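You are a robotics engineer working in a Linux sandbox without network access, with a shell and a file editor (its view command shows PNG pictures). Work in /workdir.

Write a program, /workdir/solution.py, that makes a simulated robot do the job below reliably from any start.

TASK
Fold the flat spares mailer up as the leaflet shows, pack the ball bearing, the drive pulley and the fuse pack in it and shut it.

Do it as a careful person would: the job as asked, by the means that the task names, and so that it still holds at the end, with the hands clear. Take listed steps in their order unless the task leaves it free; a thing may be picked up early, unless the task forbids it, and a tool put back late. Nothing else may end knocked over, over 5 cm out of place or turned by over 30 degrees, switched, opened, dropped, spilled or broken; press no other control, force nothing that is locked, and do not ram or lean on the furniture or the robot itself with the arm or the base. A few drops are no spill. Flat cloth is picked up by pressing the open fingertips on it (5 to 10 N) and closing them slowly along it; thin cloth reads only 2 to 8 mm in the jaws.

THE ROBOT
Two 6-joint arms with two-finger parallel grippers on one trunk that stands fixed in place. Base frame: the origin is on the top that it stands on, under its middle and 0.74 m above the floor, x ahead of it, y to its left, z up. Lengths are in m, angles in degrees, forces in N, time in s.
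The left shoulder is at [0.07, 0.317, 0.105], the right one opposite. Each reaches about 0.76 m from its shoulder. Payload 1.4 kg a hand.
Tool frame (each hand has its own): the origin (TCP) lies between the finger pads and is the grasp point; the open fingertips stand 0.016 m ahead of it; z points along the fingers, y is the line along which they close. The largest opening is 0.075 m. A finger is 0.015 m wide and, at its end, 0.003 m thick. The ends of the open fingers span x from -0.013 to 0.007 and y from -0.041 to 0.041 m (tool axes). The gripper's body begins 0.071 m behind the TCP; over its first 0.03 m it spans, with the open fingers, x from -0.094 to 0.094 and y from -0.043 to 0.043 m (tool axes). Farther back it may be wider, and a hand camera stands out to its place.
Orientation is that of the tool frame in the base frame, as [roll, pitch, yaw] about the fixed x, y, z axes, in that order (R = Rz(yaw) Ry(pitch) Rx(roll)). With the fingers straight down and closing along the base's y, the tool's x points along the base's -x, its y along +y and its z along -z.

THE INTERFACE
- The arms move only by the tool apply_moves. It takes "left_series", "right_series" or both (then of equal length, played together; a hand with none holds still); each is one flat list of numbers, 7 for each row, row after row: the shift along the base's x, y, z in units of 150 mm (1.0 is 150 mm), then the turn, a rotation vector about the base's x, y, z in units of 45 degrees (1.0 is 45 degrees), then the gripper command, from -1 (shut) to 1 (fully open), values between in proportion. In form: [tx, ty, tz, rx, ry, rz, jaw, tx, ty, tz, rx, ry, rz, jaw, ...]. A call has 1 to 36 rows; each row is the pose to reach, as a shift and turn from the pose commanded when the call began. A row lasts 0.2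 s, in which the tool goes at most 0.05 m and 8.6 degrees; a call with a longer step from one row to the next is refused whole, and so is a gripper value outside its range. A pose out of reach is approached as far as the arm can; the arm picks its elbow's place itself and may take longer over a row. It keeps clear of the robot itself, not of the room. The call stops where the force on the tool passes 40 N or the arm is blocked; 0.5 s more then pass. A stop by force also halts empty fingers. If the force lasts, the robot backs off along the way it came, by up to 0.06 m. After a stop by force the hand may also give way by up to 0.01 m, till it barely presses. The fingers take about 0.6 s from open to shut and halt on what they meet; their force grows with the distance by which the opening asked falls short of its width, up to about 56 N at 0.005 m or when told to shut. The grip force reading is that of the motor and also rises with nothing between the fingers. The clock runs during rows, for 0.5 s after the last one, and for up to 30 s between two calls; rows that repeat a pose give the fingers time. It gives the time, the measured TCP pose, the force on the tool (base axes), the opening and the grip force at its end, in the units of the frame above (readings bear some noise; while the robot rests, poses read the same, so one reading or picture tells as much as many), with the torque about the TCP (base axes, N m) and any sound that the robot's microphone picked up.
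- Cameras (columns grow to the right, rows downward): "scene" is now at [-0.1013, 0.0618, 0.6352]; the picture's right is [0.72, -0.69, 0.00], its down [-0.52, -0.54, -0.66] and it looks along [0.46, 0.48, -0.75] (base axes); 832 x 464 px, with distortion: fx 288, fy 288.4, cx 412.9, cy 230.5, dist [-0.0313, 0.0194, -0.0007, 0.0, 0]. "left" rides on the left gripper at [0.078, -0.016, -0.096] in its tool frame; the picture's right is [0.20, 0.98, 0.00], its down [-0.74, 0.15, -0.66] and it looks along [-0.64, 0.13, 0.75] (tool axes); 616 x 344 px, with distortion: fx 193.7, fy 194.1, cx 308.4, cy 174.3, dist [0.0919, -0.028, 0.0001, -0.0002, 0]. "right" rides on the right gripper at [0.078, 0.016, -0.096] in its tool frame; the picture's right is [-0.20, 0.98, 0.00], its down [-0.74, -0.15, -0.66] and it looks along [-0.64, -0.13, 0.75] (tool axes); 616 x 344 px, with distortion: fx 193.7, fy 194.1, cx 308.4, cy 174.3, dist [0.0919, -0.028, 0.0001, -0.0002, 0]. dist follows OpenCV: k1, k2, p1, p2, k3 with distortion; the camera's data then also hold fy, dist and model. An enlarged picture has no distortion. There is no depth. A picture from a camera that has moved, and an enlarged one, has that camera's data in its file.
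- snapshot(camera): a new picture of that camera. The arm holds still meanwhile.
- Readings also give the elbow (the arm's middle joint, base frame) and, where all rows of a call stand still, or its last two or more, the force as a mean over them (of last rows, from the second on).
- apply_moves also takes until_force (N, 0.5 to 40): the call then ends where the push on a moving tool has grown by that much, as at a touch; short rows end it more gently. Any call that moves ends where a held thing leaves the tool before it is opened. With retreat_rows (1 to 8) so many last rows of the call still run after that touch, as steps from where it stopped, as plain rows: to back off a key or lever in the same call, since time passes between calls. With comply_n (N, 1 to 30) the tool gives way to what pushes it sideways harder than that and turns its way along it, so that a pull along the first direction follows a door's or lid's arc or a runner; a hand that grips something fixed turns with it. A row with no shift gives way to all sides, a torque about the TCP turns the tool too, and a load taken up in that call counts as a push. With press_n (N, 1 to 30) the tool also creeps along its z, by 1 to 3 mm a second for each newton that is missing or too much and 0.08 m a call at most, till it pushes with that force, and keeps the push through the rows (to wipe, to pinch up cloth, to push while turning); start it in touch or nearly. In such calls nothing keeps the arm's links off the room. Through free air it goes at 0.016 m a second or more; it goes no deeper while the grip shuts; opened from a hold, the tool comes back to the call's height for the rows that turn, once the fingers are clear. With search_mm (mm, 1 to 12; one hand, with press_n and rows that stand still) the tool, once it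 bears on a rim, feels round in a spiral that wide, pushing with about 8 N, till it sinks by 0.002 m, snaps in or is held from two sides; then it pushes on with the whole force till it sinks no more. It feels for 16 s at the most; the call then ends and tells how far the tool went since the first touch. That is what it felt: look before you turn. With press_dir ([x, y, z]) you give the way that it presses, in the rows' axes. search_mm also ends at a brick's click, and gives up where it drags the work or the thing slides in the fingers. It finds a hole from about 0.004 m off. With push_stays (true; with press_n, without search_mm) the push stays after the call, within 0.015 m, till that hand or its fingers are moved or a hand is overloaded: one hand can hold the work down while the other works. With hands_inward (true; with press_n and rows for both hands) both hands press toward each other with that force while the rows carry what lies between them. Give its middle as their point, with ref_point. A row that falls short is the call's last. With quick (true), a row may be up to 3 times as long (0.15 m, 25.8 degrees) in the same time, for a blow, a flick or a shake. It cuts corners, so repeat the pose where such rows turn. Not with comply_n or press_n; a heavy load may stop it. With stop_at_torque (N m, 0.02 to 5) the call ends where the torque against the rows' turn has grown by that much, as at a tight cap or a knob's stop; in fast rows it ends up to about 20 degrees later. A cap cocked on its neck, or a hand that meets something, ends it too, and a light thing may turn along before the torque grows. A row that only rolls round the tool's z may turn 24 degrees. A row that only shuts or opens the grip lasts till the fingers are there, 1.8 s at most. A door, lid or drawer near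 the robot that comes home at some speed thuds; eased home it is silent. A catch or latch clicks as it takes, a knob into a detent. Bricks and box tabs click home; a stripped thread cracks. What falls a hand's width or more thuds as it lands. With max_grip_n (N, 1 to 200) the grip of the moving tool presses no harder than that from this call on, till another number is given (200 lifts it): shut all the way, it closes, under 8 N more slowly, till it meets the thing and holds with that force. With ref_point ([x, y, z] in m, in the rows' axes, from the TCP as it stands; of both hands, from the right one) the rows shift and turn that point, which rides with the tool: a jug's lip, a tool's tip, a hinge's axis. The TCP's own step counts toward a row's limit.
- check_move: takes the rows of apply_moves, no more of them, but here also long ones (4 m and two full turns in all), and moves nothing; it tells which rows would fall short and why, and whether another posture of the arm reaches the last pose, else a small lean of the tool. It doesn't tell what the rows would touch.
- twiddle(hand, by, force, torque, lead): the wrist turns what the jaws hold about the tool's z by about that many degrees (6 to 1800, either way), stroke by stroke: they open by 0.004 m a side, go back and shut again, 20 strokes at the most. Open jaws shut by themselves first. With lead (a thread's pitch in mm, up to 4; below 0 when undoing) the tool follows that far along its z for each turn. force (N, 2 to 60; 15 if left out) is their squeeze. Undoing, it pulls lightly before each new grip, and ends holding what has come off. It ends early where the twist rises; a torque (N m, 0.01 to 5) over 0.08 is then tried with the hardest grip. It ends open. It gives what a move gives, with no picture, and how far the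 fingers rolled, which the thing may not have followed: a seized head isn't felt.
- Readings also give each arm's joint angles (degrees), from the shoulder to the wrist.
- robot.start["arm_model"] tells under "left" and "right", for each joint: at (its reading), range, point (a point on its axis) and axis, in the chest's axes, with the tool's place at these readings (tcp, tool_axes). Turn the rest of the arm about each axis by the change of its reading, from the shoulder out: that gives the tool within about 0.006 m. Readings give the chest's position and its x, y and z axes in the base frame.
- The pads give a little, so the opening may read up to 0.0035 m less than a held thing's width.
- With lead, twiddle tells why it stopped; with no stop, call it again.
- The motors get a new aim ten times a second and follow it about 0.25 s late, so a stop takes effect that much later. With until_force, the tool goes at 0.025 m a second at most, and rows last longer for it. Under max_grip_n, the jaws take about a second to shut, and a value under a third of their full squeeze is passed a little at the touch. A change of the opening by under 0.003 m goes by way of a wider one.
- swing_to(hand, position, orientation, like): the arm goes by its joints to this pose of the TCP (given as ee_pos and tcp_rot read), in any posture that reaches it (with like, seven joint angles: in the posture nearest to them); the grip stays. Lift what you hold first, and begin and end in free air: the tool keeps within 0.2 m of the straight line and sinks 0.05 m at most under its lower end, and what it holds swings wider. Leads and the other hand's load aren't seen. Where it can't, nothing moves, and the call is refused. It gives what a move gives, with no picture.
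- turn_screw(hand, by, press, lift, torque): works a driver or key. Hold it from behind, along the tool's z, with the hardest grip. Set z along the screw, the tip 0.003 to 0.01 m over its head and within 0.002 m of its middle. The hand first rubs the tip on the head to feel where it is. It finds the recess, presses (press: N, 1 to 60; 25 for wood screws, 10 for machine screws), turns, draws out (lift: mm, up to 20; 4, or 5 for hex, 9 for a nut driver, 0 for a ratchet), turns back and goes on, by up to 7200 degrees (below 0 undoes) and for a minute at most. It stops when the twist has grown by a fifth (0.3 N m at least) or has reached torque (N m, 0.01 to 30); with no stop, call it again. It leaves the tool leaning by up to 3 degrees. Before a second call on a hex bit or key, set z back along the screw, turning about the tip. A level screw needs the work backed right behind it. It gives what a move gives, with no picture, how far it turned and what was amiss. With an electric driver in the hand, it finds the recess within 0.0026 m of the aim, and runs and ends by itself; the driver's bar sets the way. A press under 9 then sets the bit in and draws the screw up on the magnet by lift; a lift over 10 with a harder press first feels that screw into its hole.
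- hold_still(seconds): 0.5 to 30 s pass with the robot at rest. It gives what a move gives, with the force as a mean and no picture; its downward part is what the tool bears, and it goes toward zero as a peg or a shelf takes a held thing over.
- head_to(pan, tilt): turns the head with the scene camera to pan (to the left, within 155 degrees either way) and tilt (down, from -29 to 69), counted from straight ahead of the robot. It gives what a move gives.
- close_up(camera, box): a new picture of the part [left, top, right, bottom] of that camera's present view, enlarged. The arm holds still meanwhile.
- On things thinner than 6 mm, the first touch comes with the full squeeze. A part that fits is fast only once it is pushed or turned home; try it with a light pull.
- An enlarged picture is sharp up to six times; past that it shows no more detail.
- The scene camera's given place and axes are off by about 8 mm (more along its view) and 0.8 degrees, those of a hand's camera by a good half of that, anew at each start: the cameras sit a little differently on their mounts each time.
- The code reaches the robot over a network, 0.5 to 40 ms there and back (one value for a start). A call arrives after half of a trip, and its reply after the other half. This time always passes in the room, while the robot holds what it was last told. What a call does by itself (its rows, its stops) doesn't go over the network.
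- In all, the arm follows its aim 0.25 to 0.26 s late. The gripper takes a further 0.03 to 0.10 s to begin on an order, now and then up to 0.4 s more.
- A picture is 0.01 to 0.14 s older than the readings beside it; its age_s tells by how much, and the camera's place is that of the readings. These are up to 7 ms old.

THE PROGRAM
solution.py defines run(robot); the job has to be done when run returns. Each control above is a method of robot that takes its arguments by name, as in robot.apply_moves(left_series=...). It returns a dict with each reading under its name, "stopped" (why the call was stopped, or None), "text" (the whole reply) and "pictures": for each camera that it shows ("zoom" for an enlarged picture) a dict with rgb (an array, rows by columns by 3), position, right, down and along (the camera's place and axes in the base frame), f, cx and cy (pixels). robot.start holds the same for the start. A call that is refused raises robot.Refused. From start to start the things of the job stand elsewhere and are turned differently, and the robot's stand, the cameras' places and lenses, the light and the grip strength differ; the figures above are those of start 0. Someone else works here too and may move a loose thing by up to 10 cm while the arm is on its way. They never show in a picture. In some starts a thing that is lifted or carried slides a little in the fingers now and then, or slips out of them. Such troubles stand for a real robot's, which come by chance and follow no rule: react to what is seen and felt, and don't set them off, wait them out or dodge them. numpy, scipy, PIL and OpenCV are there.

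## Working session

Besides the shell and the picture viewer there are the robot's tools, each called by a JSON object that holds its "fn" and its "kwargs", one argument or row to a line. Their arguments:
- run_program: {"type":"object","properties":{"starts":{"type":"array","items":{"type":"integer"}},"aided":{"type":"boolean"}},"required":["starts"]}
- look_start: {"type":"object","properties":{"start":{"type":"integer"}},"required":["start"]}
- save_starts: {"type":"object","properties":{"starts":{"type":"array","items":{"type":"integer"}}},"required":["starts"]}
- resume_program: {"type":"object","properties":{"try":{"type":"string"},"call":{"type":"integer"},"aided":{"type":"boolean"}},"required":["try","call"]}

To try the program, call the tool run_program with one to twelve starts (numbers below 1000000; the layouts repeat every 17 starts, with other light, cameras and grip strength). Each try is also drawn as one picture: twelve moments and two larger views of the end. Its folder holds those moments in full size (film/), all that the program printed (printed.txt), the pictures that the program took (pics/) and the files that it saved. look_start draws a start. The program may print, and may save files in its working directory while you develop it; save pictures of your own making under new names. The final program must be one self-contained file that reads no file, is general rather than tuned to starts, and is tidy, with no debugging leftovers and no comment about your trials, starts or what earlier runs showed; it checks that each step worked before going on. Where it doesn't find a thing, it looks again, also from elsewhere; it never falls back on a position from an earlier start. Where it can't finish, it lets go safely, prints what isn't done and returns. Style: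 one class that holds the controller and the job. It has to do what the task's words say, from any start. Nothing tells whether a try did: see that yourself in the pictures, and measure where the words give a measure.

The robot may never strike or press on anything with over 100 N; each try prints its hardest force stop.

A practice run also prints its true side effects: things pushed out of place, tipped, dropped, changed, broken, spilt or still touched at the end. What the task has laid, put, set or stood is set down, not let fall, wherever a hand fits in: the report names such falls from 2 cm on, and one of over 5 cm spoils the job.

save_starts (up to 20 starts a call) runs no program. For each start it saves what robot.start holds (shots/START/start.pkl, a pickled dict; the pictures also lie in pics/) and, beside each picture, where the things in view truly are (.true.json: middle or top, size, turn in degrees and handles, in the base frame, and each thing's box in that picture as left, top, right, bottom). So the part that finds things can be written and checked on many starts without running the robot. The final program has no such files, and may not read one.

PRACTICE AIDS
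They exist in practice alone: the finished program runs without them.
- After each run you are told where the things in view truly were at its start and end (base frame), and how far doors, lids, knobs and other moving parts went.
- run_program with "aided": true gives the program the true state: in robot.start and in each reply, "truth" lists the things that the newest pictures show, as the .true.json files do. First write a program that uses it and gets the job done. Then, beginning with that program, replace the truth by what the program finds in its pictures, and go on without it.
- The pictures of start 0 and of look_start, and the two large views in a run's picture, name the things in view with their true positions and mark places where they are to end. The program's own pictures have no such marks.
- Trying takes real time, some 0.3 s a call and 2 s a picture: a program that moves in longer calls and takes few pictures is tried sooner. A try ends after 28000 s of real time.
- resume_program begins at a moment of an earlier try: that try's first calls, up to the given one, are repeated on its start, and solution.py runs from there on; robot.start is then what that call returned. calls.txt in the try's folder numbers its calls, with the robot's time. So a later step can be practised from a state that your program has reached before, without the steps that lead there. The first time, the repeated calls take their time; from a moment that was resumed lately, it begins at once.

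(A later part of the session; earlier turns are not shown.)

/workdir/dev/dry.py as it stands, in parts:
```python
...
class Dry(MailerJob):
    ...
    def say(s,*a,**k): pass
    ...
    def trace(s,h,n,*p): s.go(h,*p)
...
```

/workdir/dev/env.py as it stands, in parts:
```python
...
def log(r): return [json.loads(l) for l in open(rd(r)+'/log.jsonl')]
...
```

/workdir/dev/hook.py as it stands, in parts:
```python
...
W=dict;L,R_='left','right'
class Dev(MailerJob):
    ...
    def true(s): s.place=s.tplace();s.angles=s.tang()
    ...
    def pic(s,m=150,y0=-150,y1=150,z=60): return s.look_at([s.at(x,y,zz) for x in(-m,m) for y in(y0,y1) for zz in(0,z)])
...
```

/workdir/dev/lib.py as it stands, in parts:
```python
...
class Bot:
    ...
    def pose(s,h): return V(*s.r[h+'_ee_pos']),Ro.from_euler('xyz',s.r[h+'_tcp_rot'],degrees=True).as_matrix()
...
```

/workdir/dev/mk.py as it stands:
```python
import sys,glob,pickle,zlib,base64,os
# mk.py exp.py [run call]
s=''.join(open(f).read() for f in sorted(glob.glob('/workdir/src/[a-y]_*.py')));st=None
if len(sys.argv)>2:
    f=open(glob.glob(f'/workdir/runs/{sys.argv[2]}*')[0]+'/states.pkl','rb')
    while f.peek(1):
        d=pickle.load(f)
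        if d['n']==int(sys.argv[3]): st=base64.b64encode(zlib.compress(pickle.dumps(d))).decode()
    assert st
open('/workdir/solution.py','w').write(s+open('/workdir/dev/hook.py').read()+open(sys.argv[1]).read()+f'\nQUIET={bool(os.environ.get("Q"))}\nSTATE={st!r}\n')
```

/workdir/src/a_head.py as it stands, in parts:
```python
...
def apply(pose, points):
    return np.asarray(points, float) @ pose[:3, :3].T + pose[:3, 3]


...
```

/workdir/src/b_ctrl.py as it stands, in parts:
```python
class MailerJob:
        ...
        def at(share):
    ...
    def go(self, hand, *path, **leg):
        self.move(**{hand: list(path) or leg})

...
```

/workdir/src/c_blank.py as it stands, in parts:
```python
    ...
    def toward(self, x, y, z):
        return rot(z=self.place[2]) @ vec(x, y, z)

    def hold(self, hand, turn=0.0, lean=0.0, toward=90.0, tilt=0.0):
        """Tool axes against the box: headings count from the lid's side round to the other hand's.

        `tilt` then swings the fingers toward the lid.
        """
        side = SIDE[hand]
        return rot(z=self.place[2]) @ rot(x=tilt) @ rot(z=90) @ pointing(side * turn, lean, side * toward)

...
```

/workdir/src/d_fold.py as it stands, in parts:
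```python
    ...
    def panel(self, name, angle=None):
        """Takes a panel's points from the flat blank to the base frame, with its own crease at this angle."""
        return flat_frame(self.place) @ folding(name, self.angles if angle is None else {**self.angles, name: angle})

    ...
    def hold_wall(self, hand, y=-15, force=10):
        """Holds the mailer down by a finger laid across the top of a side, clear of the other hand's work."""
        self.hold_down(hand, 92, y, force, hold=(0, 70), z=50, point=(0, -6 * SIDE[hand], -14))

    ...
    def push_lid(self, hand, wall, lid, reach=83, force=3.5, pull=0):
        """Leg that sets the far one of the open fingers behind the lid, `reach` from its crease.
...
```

```bash
cd /workdir && tail -5 src/a_head.py; head -18 src/b_ctrl.py; cat dev/dry.py dev/clr.py dev/env.py dev/sheet.py; cat runs/060*/say.txt | tail -20; ls runs/060*
```

```text
        if 100 < rows.max() < 295 and np.ptp(columns[end]) < 30:
            found.append((corner, pixels[rows.max(), int(round(columns[end].mean()))]))
    return found


class MailerJob:
    """The robot's controller and the job."""

    def __init__(self, robot):
        self.robot = robot
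        self.reading = robot.start
        self.errors = {hand: np.zeros(len(ERROR_SPREAD)) for hand in HANDS}
        self.sightings = {hand: [] for hand in HANDS}
        self.fingertips = {hand: [] for hand in HANDS}
        self.lag = {hand: JOINT_LAG.copy() for hand in HANDS}
        self.trim = {hand: np.zeros((2, 6)) for hand in HANDS}
        self.jaw = {hand: OPEN for hand in HANDS}
        self.point = {hand: np.zeros(3) for hand in HANDS}
        self.command, self.aim, self.way, self.force, self.mount = {}, {}, {}, {}, {}
        self.adopt_reading()
        self.head_error = np.zeros(6)
        self.overview = None
        self.carrying = False
# dry.py x.py run call : kinematic dry run with clearances
exec(open('/workdir/dev/env.py').read());exec(open('/workdir/dev/clr.py').read());W=dict;L='left'
class Dry(MailerJob):
    def __init__(s,st): s.trim={h:np.zeros((2,6)) for h in HANDS};s.__dict__.update(st);s.SWEEP=[{}];s.rows={h:[] for h in HANDS};s.t=0
    def call(s,c,**k): s.t+=k.get('seconds',0)
    def settle(s,*a,**k): s.t+=2
    def joints(s,h): return s.aim[h]
    def tip(s,h): return s.target(h)[:3,3]+.01
    def opening(s,h): return max(2,s.jaw[h])
    def lead(s,h):
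        s.rows[h].append((s.aim[h],s.jaw[h]));return super().lead(h)
    def send(s,rows):
        n=max(map(len,s.rows.values()));s.t+=.2*n+.5
        w=clearance(s,[{h:s.rows[h][i] if s.rows[h] else (s.aim[h],s.jaw[h]) for h in HANDS} for i in list(range(0,n,2))+[n-1]])
        for h in rows:
            q=min((q for q,_ in rows[h]),key=joint_margin);s.command[h]=rows[h][-1][0]
            if joint_margin(q)<8: w[h+' q']=q.round()
        f=sys._getframe()
        while f.f_code.co_name in('send','move','go'): f=f.f_back
        old=getattr(s,'old',{});s.old=dict(w);w={k:v for k,v in w.items() if k not in old or ' q' in k or v<old[k]-2}
        if w: print(f.f_code.co_name,str({h[0]:s.box(s.target(h)[:3,3]).round().tolist() for h in rows}).replace('.0','').replace(' ',''),*[f'{k}={v}' for k,v in w.items()])
        s.rows={h:[] for h in HANDS}
    def box(s,p): return apply(np.linalg.inv(flat_frame(s.place)),p)
    def say(s,*a,**k): pass
    note=pic=true=tie=track=say
    def trace(s,h,n,*p): s.go(h,*p)
exec(open(sys.argv[1]).read());s=Dry(states(sys.argv[2])[int(sys.argv[3])])
if len(sys.argv)>4: s.place=vec(*eval(sys.argv[4]))
main(s);print('dry time',round(s.t))

from scipy.spatial import cKDTree
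def _grid(x,y,z,n=8):
    g=np.stack(np.meshgrid(*[np.linspace(a,b,max(2,int(abs(b-a)/n)+1)) for a,b in(x,y,z)]),-1).reshape(-1,3)
    return g[np.isin(g[:,0],x)|np.isin(g[:,1],y)|np.isin(g[:,2],z)]
_SPH=unit(np.random.RandomState(0).randn(150,3))
_FING=np.array([(x,y,-d) for d in np.arange(0,88,3.) for x in np.linspace(-4-min(d,75),6,int(min(d,75)/4)+3) for y in(0,2+.29*d)])
def cloud(j,h,q,jaw):
    e=j.errors[h];pv,sp,P=arm_chain(h,q+e[:6]);B=base_shift(h,e);cy=16*SIDE[h]
    c={'f+':_FING+(0,jaw/2,0),'f-':_FING*(1,-1,1)-(0,jaw/2,0),'body':np.vstack([_grid((-94,6),(-52,52),(-117,-87)),_grid((-80,-8),(-36,36),(-160,-117))]),
       'cam':np.vstack([_grid((64,94),(cy-14,cy+14),(-128,-96)),*[vec(78,cy,-122)*(1-t)+vec(-10,cy,-150)*t+8*_SPH[:12] for t in np.linspace(0,1,12)]])}
    c={k:apply(B@P,v) for k,v in c.items()}
    c['arm']=apply(B,np.vstack([pv[4]+35*_SPH,pv[4]+60*sp[4]+36*_SPH,pv[3]+42*_SPH,*[pv[3]+(pv[2]-pv[3])*t+38*_SPH[:50] for t in np.linspace(0,1,8)]]))
    c['own']=apply(B,np.vstack([*[pv[1]+(pv[2]-pv[1])*t+45*_SPH[:80] for t in np.linspace(0,1,8)],*[pv[0]-(0,0,z)+45*_SPH for z in(0,30,60)]]))
    return c
def _fill(p):
    p=np.array(p,np.float32);g=np.stack(np.meshgrid(*[np.arange(a,b,4.) for a,b in zip(p.min(0),p.max(0))]),-1).reshape(-1,2)
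    g=np.vstack([g[[cv2.pointPolygonTest(p,tuple(map(float,x)),False)>=0 for x in g]],along_polygon(p,3)[0]]);return np.c_[g,np.full(len(g),1.6)]
_PAN={k:_fill(p) for k,p in PANELS.items() if k!='base'}
def clearance(j,rows,lim=18):
    worst={};TP={k:cKDTree(np.vstack([apply(flat_frame(j.place)@folding(k,{**j.angles,**a}),p) for a in getattr(j,'SWEEP',[{}])])) for k,p in _PAN.items()}
    def put(k,d):
        if d<worst.get(k,lim): worst[k]=round(float(d))
    for row in rows:
        c={h:cloud(j,h,*row[h]) for h in HANDS}
        for a,A in c['left'].items():
            t=cKDTree(A)
            for b,Bb in c['right'].items(): put(f'L{a}-R{b}',t.query(Bb,distance_upper_bound=lim)[0].min())
        for h in HANDS:
            t=cKDTree(c[h]['own'])
            for a in('body','cam','arm','f+','f-'):
                if a[0]!='f': put(f'{h[0]}{a}-bench',c[h][a][:,2].min()+8)
                if a!='arm': put(f'{h[0]}{a}-own',t.query(c[h][a],distance_upper_bound=lim)[0].min())
                for k,tp in TP.items():
                    d=tp.query(c[h][a],distance_upper_bound=8)[0].min()
                    if d<(3 if a[0]=='f' else 8): put(f'{h[0]}{a[0]}:'+''.join(w[0] for w in k.split()) if ' ' in k else f'{h[0]}{a[0]}:{k}',d)
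                put(f'{h[0]}{a}-mast',norm(c[h][a][:,:2]).min()-40)
    return worst
def gaps(j,h,q,jaw,parts=('body','cam','arm')):
    c=cloud(j,h,q,jaw);o={}
    for k,p in _PAN.items():
        t=cKDTree(apply(flat_frame(j.place)@folding(k,j.angles),p))
        for a in parts: o[a[:3]+':'+(''.join(w[0] for w in k.split()) if ' ' in k else k)]=t.query(c[a])[0].min()-1.6
    o['bench']=min(c[a][:,2].min() for a in parts)-3.2
    return o
import pickle,json,time,sys,glob
exec(''.join(open(f).read() for f in sorted(glob.glob('/workdir/src/[a-y]_*.py'))))
np.set_printoptions(precision=1,suppress=True,linewidth=200)
def rd(r): return glob.glob(f'/workdir/runs/{r}*')[0]
def log(r): return [json.loads(l) for l in open(rd(r)+'/log.jsonl')]
def job(state):
    j=MailerJob.__new__(MailerJob);j.__dict__.update(state);j.say=j.note=lambda *a,**k:print(*a);return j
def view(r,n):
    v=pickle.load(open(rd(r)+f'/v{n:03d}.pkl','rb'));v['rgb']=cv2.imread(rd(r)+f'/v{n:03d}.png')[...,::-1].astype(np.float32);return v,job(v['state'])
def states(r):
    f=open(rd(r)+'/states.pkl','rb');o={}
    while f.peek(1): d=pickle.load(f);o[d['n']]=d
    return o
import sys
from PIL import Image, ImageDraw
def sheet(files,out,cols=3,w=640):
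    ims=[Image.open(f).convert('RGB') for f in files]
    h=int(w*ims[0].height/ims[0].width)
    rows=(len(ims)+cols-1)//cols
    S=Image.new('RGB',(cols*w,rows*h))
    for i,(im,f) in enumerate(zip(ims,files)):
        im=im.resize((w,h),Image.LANCZOS); ImageDraw.Draw(im).text((3,3),f[-32:],fill=(255,0,0))
        S.paste(im,((i%cols)*w,(i//cols)*h))
    S.save(out)
if __name__=='__main__':
    sheet(sys.argv[4:],sys.argv[1],int(sys.argv[2]),int(sys.argv[3]))
[319] l:[-92.5 -33.8 47.8] F[1 -2 21] o0 | 284,37,2,-85,0
[325] 57,193.6,-5.2 F0,5,-1 91/26/80 ;322 56,192.8,-5.7 F-1,8,2 91/38/80 ;323 52,197.5,-6.0 F4,-4,-1 91/48/80 ;324 51,197.5,-5.5 F4,-3,-3 91/54/80 ;325 | 283,36,2,-86,0 bw=91 llw=86 l=54
[325] e 35.8 r:[52. 4.3 101.8] F[4 -3 -3] o75 | 283,36,2,-86,0
[326] r:[54.9 2.9 100.1] F[3 -3 -1] o75 | 278,34,2,-88,0 bw=90 l=52
[327] | 278,34,2,-88,0
[333] 51,187.9,-5.5 F1,1,4 91/64/81 ;328 53,182.2,-4.7 F-2,-1,3 91/72/81 ;329 54,178.8,-3.0 F0,-3,7 86/77/76 ;330 54,178.1,-2.9 F0,-5,12 85/78/74 ;331 55,177.5,-3.3 F2,1,15 85/78/74 ;332 55,178.2,-3.6 F3,1,16 85/78/74 ;333 | 277,34,2,-89,0 bw=85 llw=87 l=78 lf=74
[334] e 16.8 r:[55. 14.4 71.5] F[3 1 16] o75 | 277,34,2,-89,0
[334] end t= 908.9 | 277,34,2,-89,0
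calls.txt
film
film.png
log.jsonl
pics
printed.txt
say.txt
solution.py
states.pkl
v327.pkl
v327.png
v334.pkl
v334.png
```

```bash
cd /workdir && python3 dev/sheet.py view/a.png 2 700 runs/060*/v327.png runs/060*/v334.png
```

```text
(no output)
```

View /workdir/view/a.png

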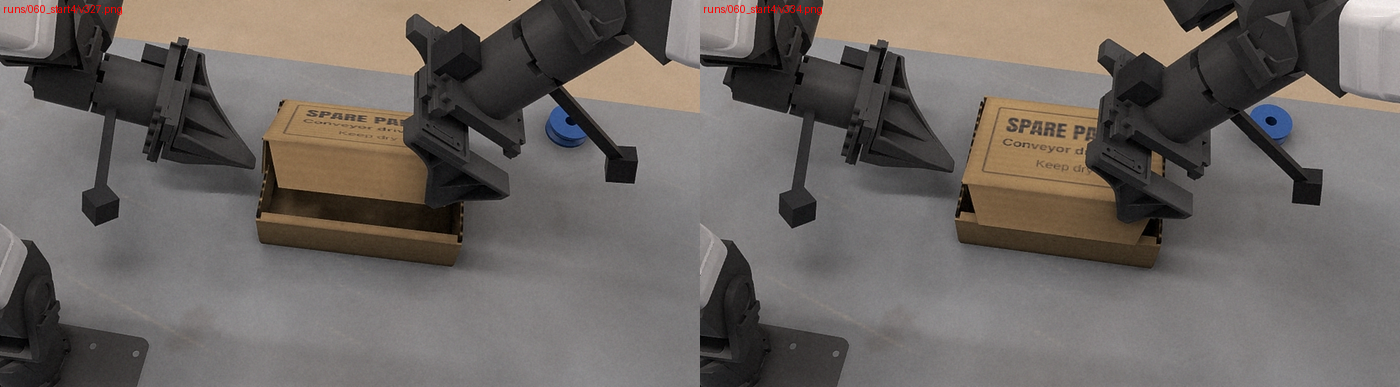

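```bash
cd /workdir && cat > dev/x.py <<'EOF'


def main(s):
    s.WATCH=('back','lid','flap');R='right';s.true()
    def P(lid,gap,tilt,force,reach=84):
        s.angles.update(back=90,lid=lid);pose=s.panel('lid');ax=s.hold(R,90,35,90,tilt)
        return W(to=apply(pose,(48,117.2+reach,-4))+ax[:,1]*(gap/2+1.5),axes=ax,jaw=gap,point=(0,0,0),force=force*pose[:3,2],speed=30,rows=2)
    s.trace(R,'lid',P(50,75,10,2.5),P(56,75,20,2),P(58,62,20,2),P(58,52,20,2),P(62,50,20,2))
    s.pic()
    s.trace(R,'lid',P(66,50,20,2.5),P(70,50,20,3),P(73,50,18,3.5),P(75,75,10,4),P(80,75,0,5),P(85,75,-5,6),P(90,75,-8,8),P(90,75,-8,14))
    s.pic();s.say(h=R)
    s.trace(R,'lid',P(85,75,-5,0),P(70,75,-5,0),P(55,75,-5,0))
    s.pic()
EOF
python3 dev/dry.py dev/x.py 060 327; python3 dev/mk.py dev/x.py 060 327; python3 - <<'EOF'
import json
l=[json.loads(x) for x in open('/workdir/runs/060_start4/log.jsonl')][-1]
for k in ('lid','lid flap','flat spares mailer','ball bearing'): print(l['T'].get(k))
EOF
```

```text
trace {'r':[48,-27,85]} rf:flap=1
trace {'r':[48,-35,106]} rf:lid=1 rf:rw=2
dry time 10
{'name': 'flat spares mailer lid', 'centre': [0.288, 0.035, 0.067], 'moves': 'turns', 'axis': [0.02, -1.0, 0.0], 'pivot': [0.35, 0.036, 0.049], 'now': 78.4, 'shut_open': [90.0, 0.0]}
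{'name': 'flat spares mailer lid flap', 'centre': [0.216, 0.033, 0.067], 'handles': [[0.21, 0.033, 0.057]], 'moves': 'turns', 'axis': [0.02, -1.0, 0.0], 'pivot': [0.227, 0.033, 0.084], 'now': 74.4, 'shut_open': [90.0, 0.0]}
{'name': 'flat spares mailer', 'centre': [0.277, 0.034, 0.002], 'size': [0.183, 0.138, 0.003], 'yaw': -89.0, 'tilt': 0, 'foot_top_z': [0.0, 0.003]}
{'name': 'ball bearing', 'centre': [0.223, 0.487, 0.009], 'size': [0.047, 0.047, 0.018], 'yaw': 112.0, 'tilt': 0, 'foot_top_z': [0.0, 0.018]}
```

{"fn": "resume_program", "kwargs": {
  "try": "060_start4",
  "call": 327,
  "aided": true
}}

```text
start 4: the program ran to its end; ended at 921 s after 19 calls; force stops 0; side effects: kit box left dust is still touched; picture: runs/061_start4/film.png
truly, at the start (base frame, m): flat spares mailer middle [0.258, 0.089, 0.002], turned -12.0 degrees; ball bearing middle [0.223, 0.487, 0.009], turned 112.0 degrees; flat spares mailer inside top [0.258, 0.09, 0.003], turned -12.0 degrees; drive pulley middle [0.384, -0.153, 0.009], turned -179.0 degrees; fuse pack middle [0.193, 0.609, 0.009], turned 1.0 degrees; flat spares mailer right lid wing middle [0.398, 0.248, 0.002], turned to 0.0 degrees (shut 90.0, open 0.0); flat spares mailer lid flap middle [0.312, 0.348, 0.002], turned to 0.0 degrees (shut 90.0, open 0.0); flat spares mailer lid middle [0.295, 0.266, 0.002], turned to -0.0 degrees (shut 90.0, open 0.0); flat spares mailer right back ear middle [0.39, 0.156, 0.002], turned to 0.0 degrees (shut 90.0, open 0.0); flat spares mailer back wall middle [0.277, 0.18, 0.002], turned to -0.0 degrees (shut 90.0, open 0.0); flat spares mailer left lid wing middle [0.193, 0.29, 0.002], turned to 0.0 degrees (shut 90.0, open 0.0); flat spares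 mailer right side middle [0.371, 0.065, 0.002], turned to 0.0 degrees (shut 90.0, open 0.0); flat spares mailer left back ear middle [0.164, 0.203, 0.002], turned to 0.0 degrees (shut 90.0, open 0.0); flat spares mailer right front ear middle [0.352, -0.028, 0.002], turned to -0.0 degrees (shut 90.0, open 0.0); flat spares mailer inner wall middle [0.228, -0.056, 0.002], turned to 0.0 degrees (shut 90.0, open 0.0); flat spares mailer left side middle [0.145, 0.112, 0.002], turned to 0.0 degrees (shut 90.0, open 0.0)
truly, at the end (base frame, m): flat spares mailer middle [0.154, 0.11, 0.002], turned -113.0 degrees; ball bearing middle [0.223, 0.487, 0.009], turned 112.0 degrees; flat spares mailer inside top [0.155, 0.109, 0.003], turned -113.0 degrees; drive pulley middle [0.39, -0.168, 0.009], turned -171.0 degrees; fuse pack middle [0.193, 0.609, 0.009], turned 1.0 degrees; flat spares mailer right lid wing middle [0.229, -0.018, 0.099], turned to 83.0 degrees (shut 90.0, open 0.0); flat spares mailer left back ear middle [0.238, 0.145, 0.026], turned to 93.6 degrees (shut 90.0, open 0.0); flat spares mailer left lid wing middle [0.298, 0.145, 0.099], turned to 85.6 degrees (shut 90.0, open 0.0); flat spares mailer left side middle [0.19, 0.195, 0.026], turned to 88.9 degrees (shut 90.0, open 0.0); flat spares mailer lid middle [0.277, 0.058, 0.089], turned to 27.8 degrees (shut 90.0, open 0.0); flat spares mailer back wall middle [0.235, 0.076, 0.016], turned to 37.5 degrees (shut 90.0, open 0.0); flat spares mailer lid flap middle [0.287, 0.054, 0.158], turned to 80.9 degrees (shut 90.0, open 0.0); flat spares mailer right back ear middle [0.188, 0.025, 0.026], turned to 93.3 degrees (shut 90.0, open 0.0); flat spares mailer left front ear middle [0.118, 0.194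, 0.026], turned to 89.6 degrees (shut 90.0, open 0.0); flat spares mailer wall top middle [0.093, 0.136, 0.05], turned to 84.1 degrees (shut 90.0, open 0.0); flat spares mailer inner wall middle [0.097, 0.134, 0.027], turned to 95.0 degrees (shut 90.0, open 0.0)
truly, parts that move: flat spares mailer right lid wing turns from 90 (shut) to 0 (open) degrees: 0 at the start, 0 to 86.7 on the way, 83 at the end; flat spares mailer lid flap turns from 90 (shut) to 0 (open) degrees: 0 at the start, 0 to 85.8 on the way, 80.9 at the end; flat spares mailer lid turns from 90 (shut) to 0 (open) degrees: -0 at the start, -1.2 to 69.2 on the way, 27.8 at the end; flat spares mailer right back ear turns from 90 (shut) to 0 (open) degrees: 0 at the start, 0 to 93.5 on the way, 93.3 at the end; flat spares mailer back wall turns from 90 (shut) to 0 (open) degrees: -0 at the start, -0 to 71.6 on the way, 37.5 at the end; flat spares mailer left lid wing turns from 90 (shut) to 0 (open) degrees: 0 at the start, 0 to 89.5 on the way, 85.6 at the end; flat spares mailer right side turns from 90 (shut) to 0 (open) degrees: 0 at the start, 0 to 88.9 on the way, 88.9 at the end; flat spares mailer left back ear turns from 90 (shut) to 0 (open) degrees: 0 at the start, 0 to 93.8 on the way, 93.6 at the end
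[332] 54,212.2,28.1 F-3,6,3 90/47/85 ;328 54,200.3,31.6 F-3,4,3 91/46/81 ;329 54,185.2,30.0 F4,-4,-0 88/40/84 ;330 57,168.8,25.7 F2,-5,-2 72/37/81 ;331 58,169.2,25.3 F-1,4,5 67/43/81 ;332 | 214,50,2,-97,0 bw=67 llw=86 l=43
[341] 58,169.0,25.2 F-2,4,5 67/44/81 ;334 57,169.2,25.7 F-2,5,5 65/47/81 ;335 57,168.9,26.5 F4,-3,4 61/51/81 ;336 61,168.1,39.9 F3,-2,3 55/50/81 ;337 62,167.7,39.2 F2,-2,4 44/54/81 ;338 75,158.8,21.1 F2,-2,4 38/69/81 ;339 84,136.8,-23.2 F1,-3,2 36/50/85 ;340 89,126.8,-22.1 F-0,1,5 36/58/86 ;341 | 141,98,42,-112,35 bw=36 llw=88 l=58 lf=86 rlw=80
[342] r:[66. -50.8 41.2] F[0 1 5] o75 | 141,98,42,-112,35
[345] 85,152.4,-13.2 F0,3,-1 36/38/81 ;343 81,177.1,8.1 F3,-7,-2 37/29/81 ;344 78,195.4,10.8 F3,-6,-3 38/28/81 ;345 | 154,110,2,-113,0 bw=38 llw=86 l=28 lf=81 rlw=83
[346] end t= 921.4 | 154,110,2,-113,0
```

```bash
cd /workdir && cat > dev/x.py <<'EOF'


def main(s):
    s.WATCH=('back','lid','flap');R='right';s.true()
    s.hold_wall(L,-48,20);b=s.angles['back'];s.say(h=L)
    l=s.push_lid(R,b-4,0,force=0)
    s.go(R,W(l,to=l['to']+s.toward(55,0,5),swing=True),l)
    s.go(R,*[s.push_lid(R,w,(w-b)/9,force=2.3*(w-b)/(90-b)) for w in np.linspace(b,90,5)[1:]])
    s.trace(R,'lid',*[s.push_lid(R,90,a,force=2.5) for a in(20,30,40)])
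    s.true()
    def P(lid,gap,tilt,force,reach=84):
        s.angles.update(back=90,lid=lid);pose=s.panel('lid');ax=s.hold(R,90,35,90,tilt)
        return W(to=apply(pose,(48,117.2+reach,-4))+ax[:,1]*(gap/2+1.5),axes=ax,jaw=gap,point=(0,0,0),force=force*pose[:3,2],speed=30,rows=2)
    s.trace(R,'lid',P(50,75,10,2.5),P(56,75,20,2.5),P(60,62,20,2.5),P(62,52,20,2.5),P(65,50,20,2.5))
    s.pic();s.say()
    s.trace(R,'lid',P(68,50,20,2.5),P(71,50,20,3),P(74,50,18,3.5),P(76,75,10,4))
    s.pic();s.say(h=R)
    s.go(L,W(force=(0,0,0)),W(to=s.at(-125,-40,58)));s.say(h=R)
    s.trace(R,'lid',P(80,75,0,5),P(85,75,-5,6),P(90,75,-8,8),P(90,75,-8,14))
    s.pic();s.say(h=R)
    s.trace(R,'lid',P(85,75,-5,0),P(78,75,-5,0),P(72,75,-5,0))
    s.pic()
EOF
python3 dev/dry.py dev/x.py 056 318; python3 dev/mk.py dev/x.py 056 318
```

```text
hold_down {'l':[-92,-48,50]} lf:ls=2
main {'r':[62,192,51]} rf:lid=1 rf:flap=1 rf:rw=1
trace {'r':[48,-30,81]} lf:lw=1
trace {'r':[48,-49,69]} rf:lid=1
main {'l':[-125,-40,58]} lcam-own=17
trace {'r':[48,-48,84]} rf:lid=1
dry time 26
```

{"fn": "resume_program", "kwargs": {
  "try": "056_start4",
  "call": 318,
  "aided": true
}}

```text
start 4: the program ran to its end; ended at 922 s after 28 calls; force stops 0; side effects: kit box flap is still touched; picture: runs/062_start4/film.png
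truly, at the start (base frame, m): flat spares mailer middle [0.258, 0.089, 0.002], turned -12.0 degrees; ball bearing middle [0.223, 0.487, 0.009], turned 112.0 degrees; flat spares mailer inside top [0.258, 0.09, 0.003], turned -12.0 degrees; drive pulley middle [0.384, -0.153, 0.009], turned -179.0 degrees; fuse pack middle [0.193, 0.609, 0.009], turned 1.0 degrees; flat spares mailer right lid wing middle [0.398, 0.248, 0.002], turned to 0.0 degrees (shut 90.0, open 0.0); flat spares mailer lid flap middle [0.312, 0.348, 0.002], turned to 0.0 degrees (shut 90.0, open 0.0); flat spares mailer lid middle [0.295, 0.266, 0.002], turned to -0.0 degrees (shut 90.0, open 0.0); flat spares mailer right back ear middle [0.39, 0.156, 0.002], turned to 0.0 degrees (shut 90.0, open 0.0); flat spares mailer back wall middle [0.277, 0.18, 0.002], turned to -0.0 degrees (shut 90.0, open 0.0); flat spares mailer left lid wing middle [0.193, 0.29, 0.002], turned to 0.0 degrees (shut 90.0, open 0.0); flat spares mailer right side middle [0.371, 0.065, 0.002], turned to 0.0 degrees (shut 90.0, open 0.0); flat spares mailer left back ear middle [0.164, 0.203, 0.002], turned to 0.0 degrees (shut 90.0, open 0.0); flat spares mailer right front ear middle [0.352, -0.028, 0.002], turned to -0.0 degrees (shut 90.0, open 0.0); flat spares mailer inner wall middle [0.228, -0.056, 0.002], turned to 0.0 degrees (shut 90.0, open 0.0); flat spares mailer left side middle [0.145, 0.112, 0.002], turned to 0.0 degrees (shut 90.0, open 0.0)
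truly, at the end (base frame, m): flat spares mailer middle [0.274, 0.031, 0.002], turned -92.0 degrees; ball bearing middle [0.223, 0.487, 0.009], turned 112.0 degrees; flat spares mailer inside top [0.276, 0.031, 0.003], turned -92.0 degrees; drive pulley middle [0.39, -0.168, 0.009], turned -171.0 degrees; fuse pack middle [0.193, 0.609, 0.009], turned 1.0 degrees; flat spares mailer left lid wing middle [0.281, 0.119, 0.055], turned to 87.1 degrees (shut 90.0, open 0.0); flat spares mailer right lid wing middle [0.274, -0.057, 0.055], turned to 87.1 degrees (shut 90.0, open 0.0); flat spares mailer left side middle [0.278, 0.123, 0.026], turned to 88.9 degrees (shut 90.0, open 0.0); flat spares mailer lid flap middle [0.208, 0.034, 0.086], turned to 40.9 degrees (shut 90.0, open 0.0); flat spares mailer left front ear middle [0.211, 0.097, 0.026], turned to 89.6 degrees (shut 90.0, open 0.0); flat spares mailer lid middle [0.287, 0.031, 0.071], turned to 74.7 degrees (shut 90.0, open 0.0); flat spares mailer wall top middle [0.208, 0.034, 0.05], turned to 84.1 degrees (shut 90.0, open 0.0); flat spares mailer right side middle [0.271, -0.06, 0.026], turned to 88.9 degrees (shut 90.0, open 0.0); flat spares mailer inner wall middle [0.212, 0.034, 0.027], turned to 95.0 degrees (shut 90.0, open 0.0); flat spares mailer front wall middle [0.205, 0.034, 0.026], turned to 89.4 degrees (shut 90.0, open 0.0); flat spares mailer right back ear middle [0.337, -0.036, 0.026], turned to 90.5 degrees (shut 90.0, open 0.0)
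truly, parts that move: flat spares mailer right lid wing turns from 90 (shut) to 0 (open) degrees: 0 at the start, 0 to 87.5 on the way, 87.1 at the end; flat spares mailer lid flap turns from 90 (shut) to 0 (open) degrees: 0 at the start, 0 to 114.3 on the way, 40.9 at the end; flat spares mailer lid turns from 90 (shut) to 0 (open) degrees: -0 at the start, -1.2 to 88.3 on the way, 74.7 at the end; flat spares mailer right back ear turns from 90 (shut) to 0 (open) degrees: 0 at the start, 0 to 93.5 on the way, 90.5 at the end; flat spares mailer back wall turns from 90 (shut) to 0 (open) degrees: -0 at the start, -0 to 33.1 on the way, 33.1 at the end; flat spares mailer left lid wing turns from 90 (shut) to 0 (open) degrees: 0 at the start, 0 to 87.6 on the way, 87.1 at the end; flat spares mailer right side turns from 90 (shut) to 0 (open) degrees: 0 at the start, 0 to 88.9 on the way, 88.9 at the end; flat spares mailer left back ear turns from 90 (shut) to 0 (open) degrees: 0 at the start, 0 to 93.8 on the way, 93.8 at the end
[319] l:[-92.4 -50. 47.6] F[1 -2 20] o0 | 284,37,2,-85,0
[324] 55,194.7,-3.7 F1,5,-1 91/18/80 ;322 54,192.0,-4.2 F0,7,1 91/30/80 ;323 51,192.6,-5.9 F4,-3,-2 92/38/80 ;324 | 280,34,3,-87,1 bw=92 l=38
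  >>328 stopped in row 2 (right hand): the held thing left the tool; the commanded pose is now the measured one
[330] 47,228.6,24.5 F-3,6,2 91/52/80 ;325 52,229.6,23.7 F-2,4,3 91/62/80 ;326 51,225.8,23.0 F0,-3,6 87/65/86 ;327 49,218.6,16.1 F3,-4,-0 90/63/112 ;329 48,217.4,17.1 F1,2,6 90/63/113 ;330 | 279,34,2,-88,0 bw=90 llw=87 l=63 lf=113
[331] | 279,34,2,-88,0
[335] 47,217.1,16.6 F-1,3,8 90/63/114 ;332 47,216.9,17.2 F0,3,9 90/63/114 ;333 46,216.6,17.1 F5,-4,5 90/63/114 ;334 46,219.3,22.7 F3,-2,3 90/63/83 ;335 | 279,34,2,-88,0 lf=83
[336] r:[45.9 -33.2 76.4] F[3 -2 3] o75 | 279,34,2,-88,0
[337] r:[49.7 -46.5 68.1] F[1 -1 2] o75 | 275,31,2,-92,0 bw=91 l=73 lf=79
[341] 49,225.4,9.7 F3,-3,4 86/78/74 ;338 50,226.1,-1.9 F3,-5,4 91/83/51 ;339 49,226.5,-5.0 F3,-6,9 90/85/38 ;340 49,226.2,-5.4 F1,-4,14 89/88/21 ;341 | 275,30,2,-92,0 bw=89 l=88 lf=21
[342] r:[49.6 -48.2 63.5] F[1 -4 14] o75 | 275,30,2,-92,0 lf=18
[345] 50,227.0,-3.2 F-1,6,2 90/85/34 ;343 48,228.8,4.7 F-1,-2,-4 86/78/39 ;344 48,232.5,6.0 F2,-4,-3 85/75/41 ;345 | 274,31,2,-92,0 bw=85 l=75 lf=41
[346] end t= 922.4 | 274,31,2,-92,0
```

```bash
cd /workdir && python3 dev/sheet.py view/a.png 2 700 runs/062*/v331.png runs/062*/v336.png
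```

```text
(no output)
```

View /workdir/view/a.png

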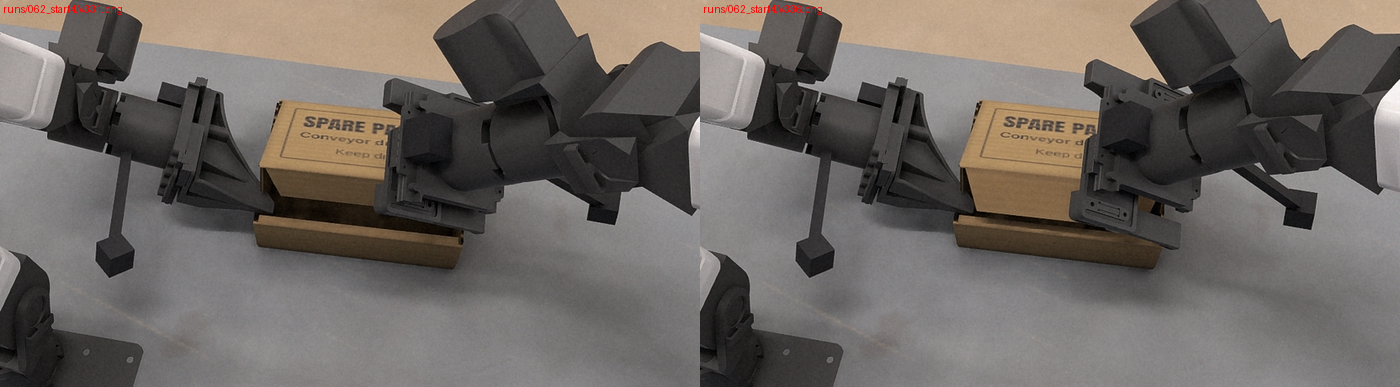

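```bash
cd /workdir && cat > dev/x.py <<'EOF'


def main(s):
    s.WATCH=('back','lid','flap');R='right'
    def P(lid,gap,tilt,force,reach=84):
        s.angles.update(back=90,lid=lid);pose=s.panel('lid');ax=s.hold(R,90,35,90,tilt)
        return W(to=apply(pose,(48,117.2+reach,-4))+ax[:,1]*(gap/2+1.5),axes=ax,jaw=gap,point=(0,0,0),force=force*pose[:3,2],speed=30,rows=2)
    s.go(L,W(force=(0,0,0)),W(to=s.at(-125,-45,54)));s.say(h=R)
    s.trace(R,'lid',P(68,52,20,3),P(71,52,20,3.5),P(74,52,18,4),P(77,54,14,4),P(79,75,5,5))
    s.pic();s.say(h=R)
    s.trace(R,'lid',P(82,75,0,5),P(86,75,-5,6),P(90,75,-8,8),P(90,75,-8,14))
    s.pic();s.say(h=R)
    s.trace(R,'lid',P(85,75,-5,0),P(78,75,-5,0),P(72,75,-5,0))
    s.pic()
EOF
python3 dev/mk.py dev/x.py 062 331
```

```text
(no output)
```

{"fn": "resume_program", "kwargs": {
  "try": "062_start4",
  "call": 331,
  "aided": true
}}

```text
start 4: the program ran to its end; ended at 924 s after 16 calls; force stops 0; side effects: none; picture: runs/063_start4/film.png
truly, at the start (base frame, m): flat spares mailer middle [0.258, 0.089, 0.002], turned -12.0 degrees; ball bearing middle [0.223, 0.487, 0.009], turned 112.0 degrees; flat spares mailer inside top [0.258, 0.09, 0.003], turned -12.0 degrees; drive pulley middle [0.384, -0.153, 0.009], turned -179.0 degrees; fuse pack middle [0.193, 0.609, 0.009], turned 1.0 degrees; flat spares mailer right lid wing middle [0.398, 0.248, 0.002], turned to 0.0 degrees (shut 90.0, open 0.0); flat spares mailer lid flap middle [0.312, 0.348, 0.002], turned to 0.0 degrees (shut 90.0, open 0.0); flat spares mailer lid middle [0.295, 0.266, 0.002], turned to -0.0 degrees (shut 90.0, open 0.0); flat spares mailer right back ear middle [0.39, 0.156, 0.002], turned to 0.0 degrees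 (shut 90.0, open 0.0); flat spares mailer back wall middle [0.277, 0.18, 0.002], turned to -0.0 degrees (shut 90.0, open 0.0); flat spares mailer left lid wing middle [0.193, 0.29, 0.002], turned to 0.0 degrees (shut 90.0, open 0.0); flat spares mailer right side middle [0.371, 0.065, 0.002], turned to 0.0 degrees (shut 90.0, open 0.0); flat spares mailer left back ear middle [0.164, 0.203, 0.002], turned to 0.0 degrees (shut 90.0, open 0.0); flat spares mailer right front ear middle [0.352, -0.028, 0.002], turned to -0.0 degrees (shut 90.0, open 0.0); flat spares mailer inner wall middle [0.228, -0.056, 0.002], turned to 0.0 degrees (shut 90.0, open 0.0); flat spares mailer left side middle [0.145, 0.112, 0.002], turned to 0.0 degrees (shut 90.0, open 0.0)
truly, at the end (base frame, m): flat spares mailer middle [0.272, 0.028, 0.002], turned -90.0 degrees; ball bearing middle [0.223, 0.487, 0.009], turned 112.0 degrees; flat spares mailer inside top [0.273, 0.028, 0.003], turned -90.0 degrees; drive pulley middle [0.39, -0.168, 0.009], turned -171.0 degrees; fuse pack middle [0.193, 0.609, 0.009], turned 1.0 degrees; flat spares mailer left side middle [0.271, 0.12, 0.026], turned to 89.7 degrees (shut 90.0, open 0.0); flat spares mailer left lid wing middle [0.276, 0.116, 0.028], turned to 87.8 degrees (shut 90.0, open 0.0); flat spares mailer left front ear middle [0.205, 0.091, 0.026], turned to 89.6 degrees (shut 90.0, open 0.0); flat spares mailer wall top middle [0.205, 0.028, 0.05], turned to 84.0 degrees (shut 90.0, open 0.0); flat spares mailer lid middle [0.278, 0.028, 0.046], turned to 95.2 degrees (shut 90.0, open 0.0); flat spares mailer right lid wing middle [0.277, -0.059, 0.028], turned to 87.8 degrees (shut 90.0, open 0.0); flat spares mailer right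 side middle [0.272, -0.063, 0.026], turned to 89.7 degrees (shut 90.0, open 0.0); flat spares mailer inner wall middle [0.209, 0.028, 0.027], turned to 95.1 degrees (shut 90.0, open 0.0); flat spares mailer lid flap middle [0.214, 0.028, 0.023], turned to 84.5 degrees (shut 90.0, open 0.0); flat spares mailer front wall middle [0.202, 0.028, 0.026], turned to 89.4 degrees (shut 90.0, open 0.0); flat spares mailer right back ear middle [0.338, -0.036, 0.026], turned to 89.4 degrees (shut 90.0, open 0.0)
truly, parts that move: flat spares mailer right lid wing turns from 90 (shut) to 0 (open) degrees: 0 at the start, 0 to 87.8 on the way, 87.8 at the end; flat spares mailer lid flap turns from 90 (shut) to 0 (open) degrees: 0 at the start, 0 to 113.1 on the way, 84.5 at the end; flat spares mailer lid turns from 90 (shut) to 0 (open) degrees: -0 at the start, -1.2 to 95.2 on the way, 95.2 at the end; flat spares mailer right back ear turns from 90 (shut) to 0 (open) degrees: 0 at the start, 0 to 93.5 on the way, 89.4 at the end; flat spares mailer back wall turns from 90 (shut) to 0 (open) degrees: -0 at the start, -0 to 33.1 on the way, 33.1 at the end; flat spares mailer left lid wing turns from 90 (shut) to 0 (open) degrees: 0 at the start, 0 to 87.8 on the way, 87.8 at the end; flat spares mailer right side turns from 90 (shut) to 0 (open) degrees: 0 at the start, 0 to 89.7 on the way, 89.7 at the end; flat spares mailer left back ear turns from 90 (shut) to 0 (open) degrees: 0 at the start, 0 to 93.8 on the way, 93.8 at the end
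[332] r:[47.2 -31.2 78.9] F[0 0 5] o50 | 280,36,2,-88,0 bw=91 l=65 lf=112
[337] 52,223.7,12.8 F-5,4,2 91/72/99 ;333 54,224.2,11.4 F-2,4,3 91/75/98 ;334 54,225.4,8.7 F3,-4,1 91/78/98 ;335 53,224.9,7.0 F3,-2,1 90/81/96 ;336 54,230.8,0.4 F4,-5,-1 91/86/93 ;337 | 274,30,2,-90,0 l=86 lf=93
[338] r:[56.4 -54.6 56.2] F[4 -5 -1] o75 | 273,29,2,-90,0
[342] 54,231.5,-3.8 F3,-5,1 91/89/92 ;339 54,229.7,-11.2 F2,-5,2 91/92/88 ;340 53,230.6,-10.7 F3,-6,7 89/94/86 ;341 53,229.6,-11.1 F1,-4,12 88/95/85 ;342 | 272,28,2,-90,0 bw=88 llw=88 l=95 lf=85 rlw=88 wt=84
[343] r:[56.4 -53.9 57.1] F[1 -4 12] o75 | 272,28,2,-90,0
[346] 49,229.5,-15.2 F-3,5,2 87/95/84 ;344 45,223.6,-27.8 F-1,-1,-4 87/95/84 ;345 43,222.2,-38.3 F1,-5,-3 87/95/84 ;346 | 272,28,2,-90,0
[347] end t= 924.1 | 272,28,2,-90,0
```

```bash
cd /workdir && python3 dev/sheet.py view/a.png 2 700 runs/063*/v338.png runs/063*/v347.png
```

```text
(no output)
```

View /workdir/view/a.png

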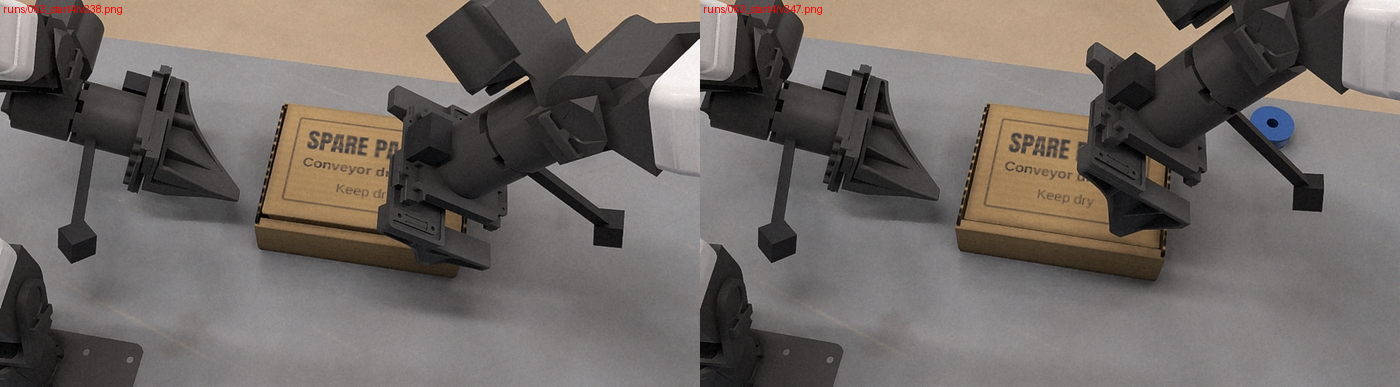

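```bash
cd /workdir && python3 dev/sheet.py view/a.png 2 832 runs/032*/v124.png runs/032*/v150.png runs/048*/v244.png runs/055*/v288.png runs/056*/v301.png runs/056*/v318.png; ls runs/0[3-6]*/v*.png | wc -l
```

```text
32
```

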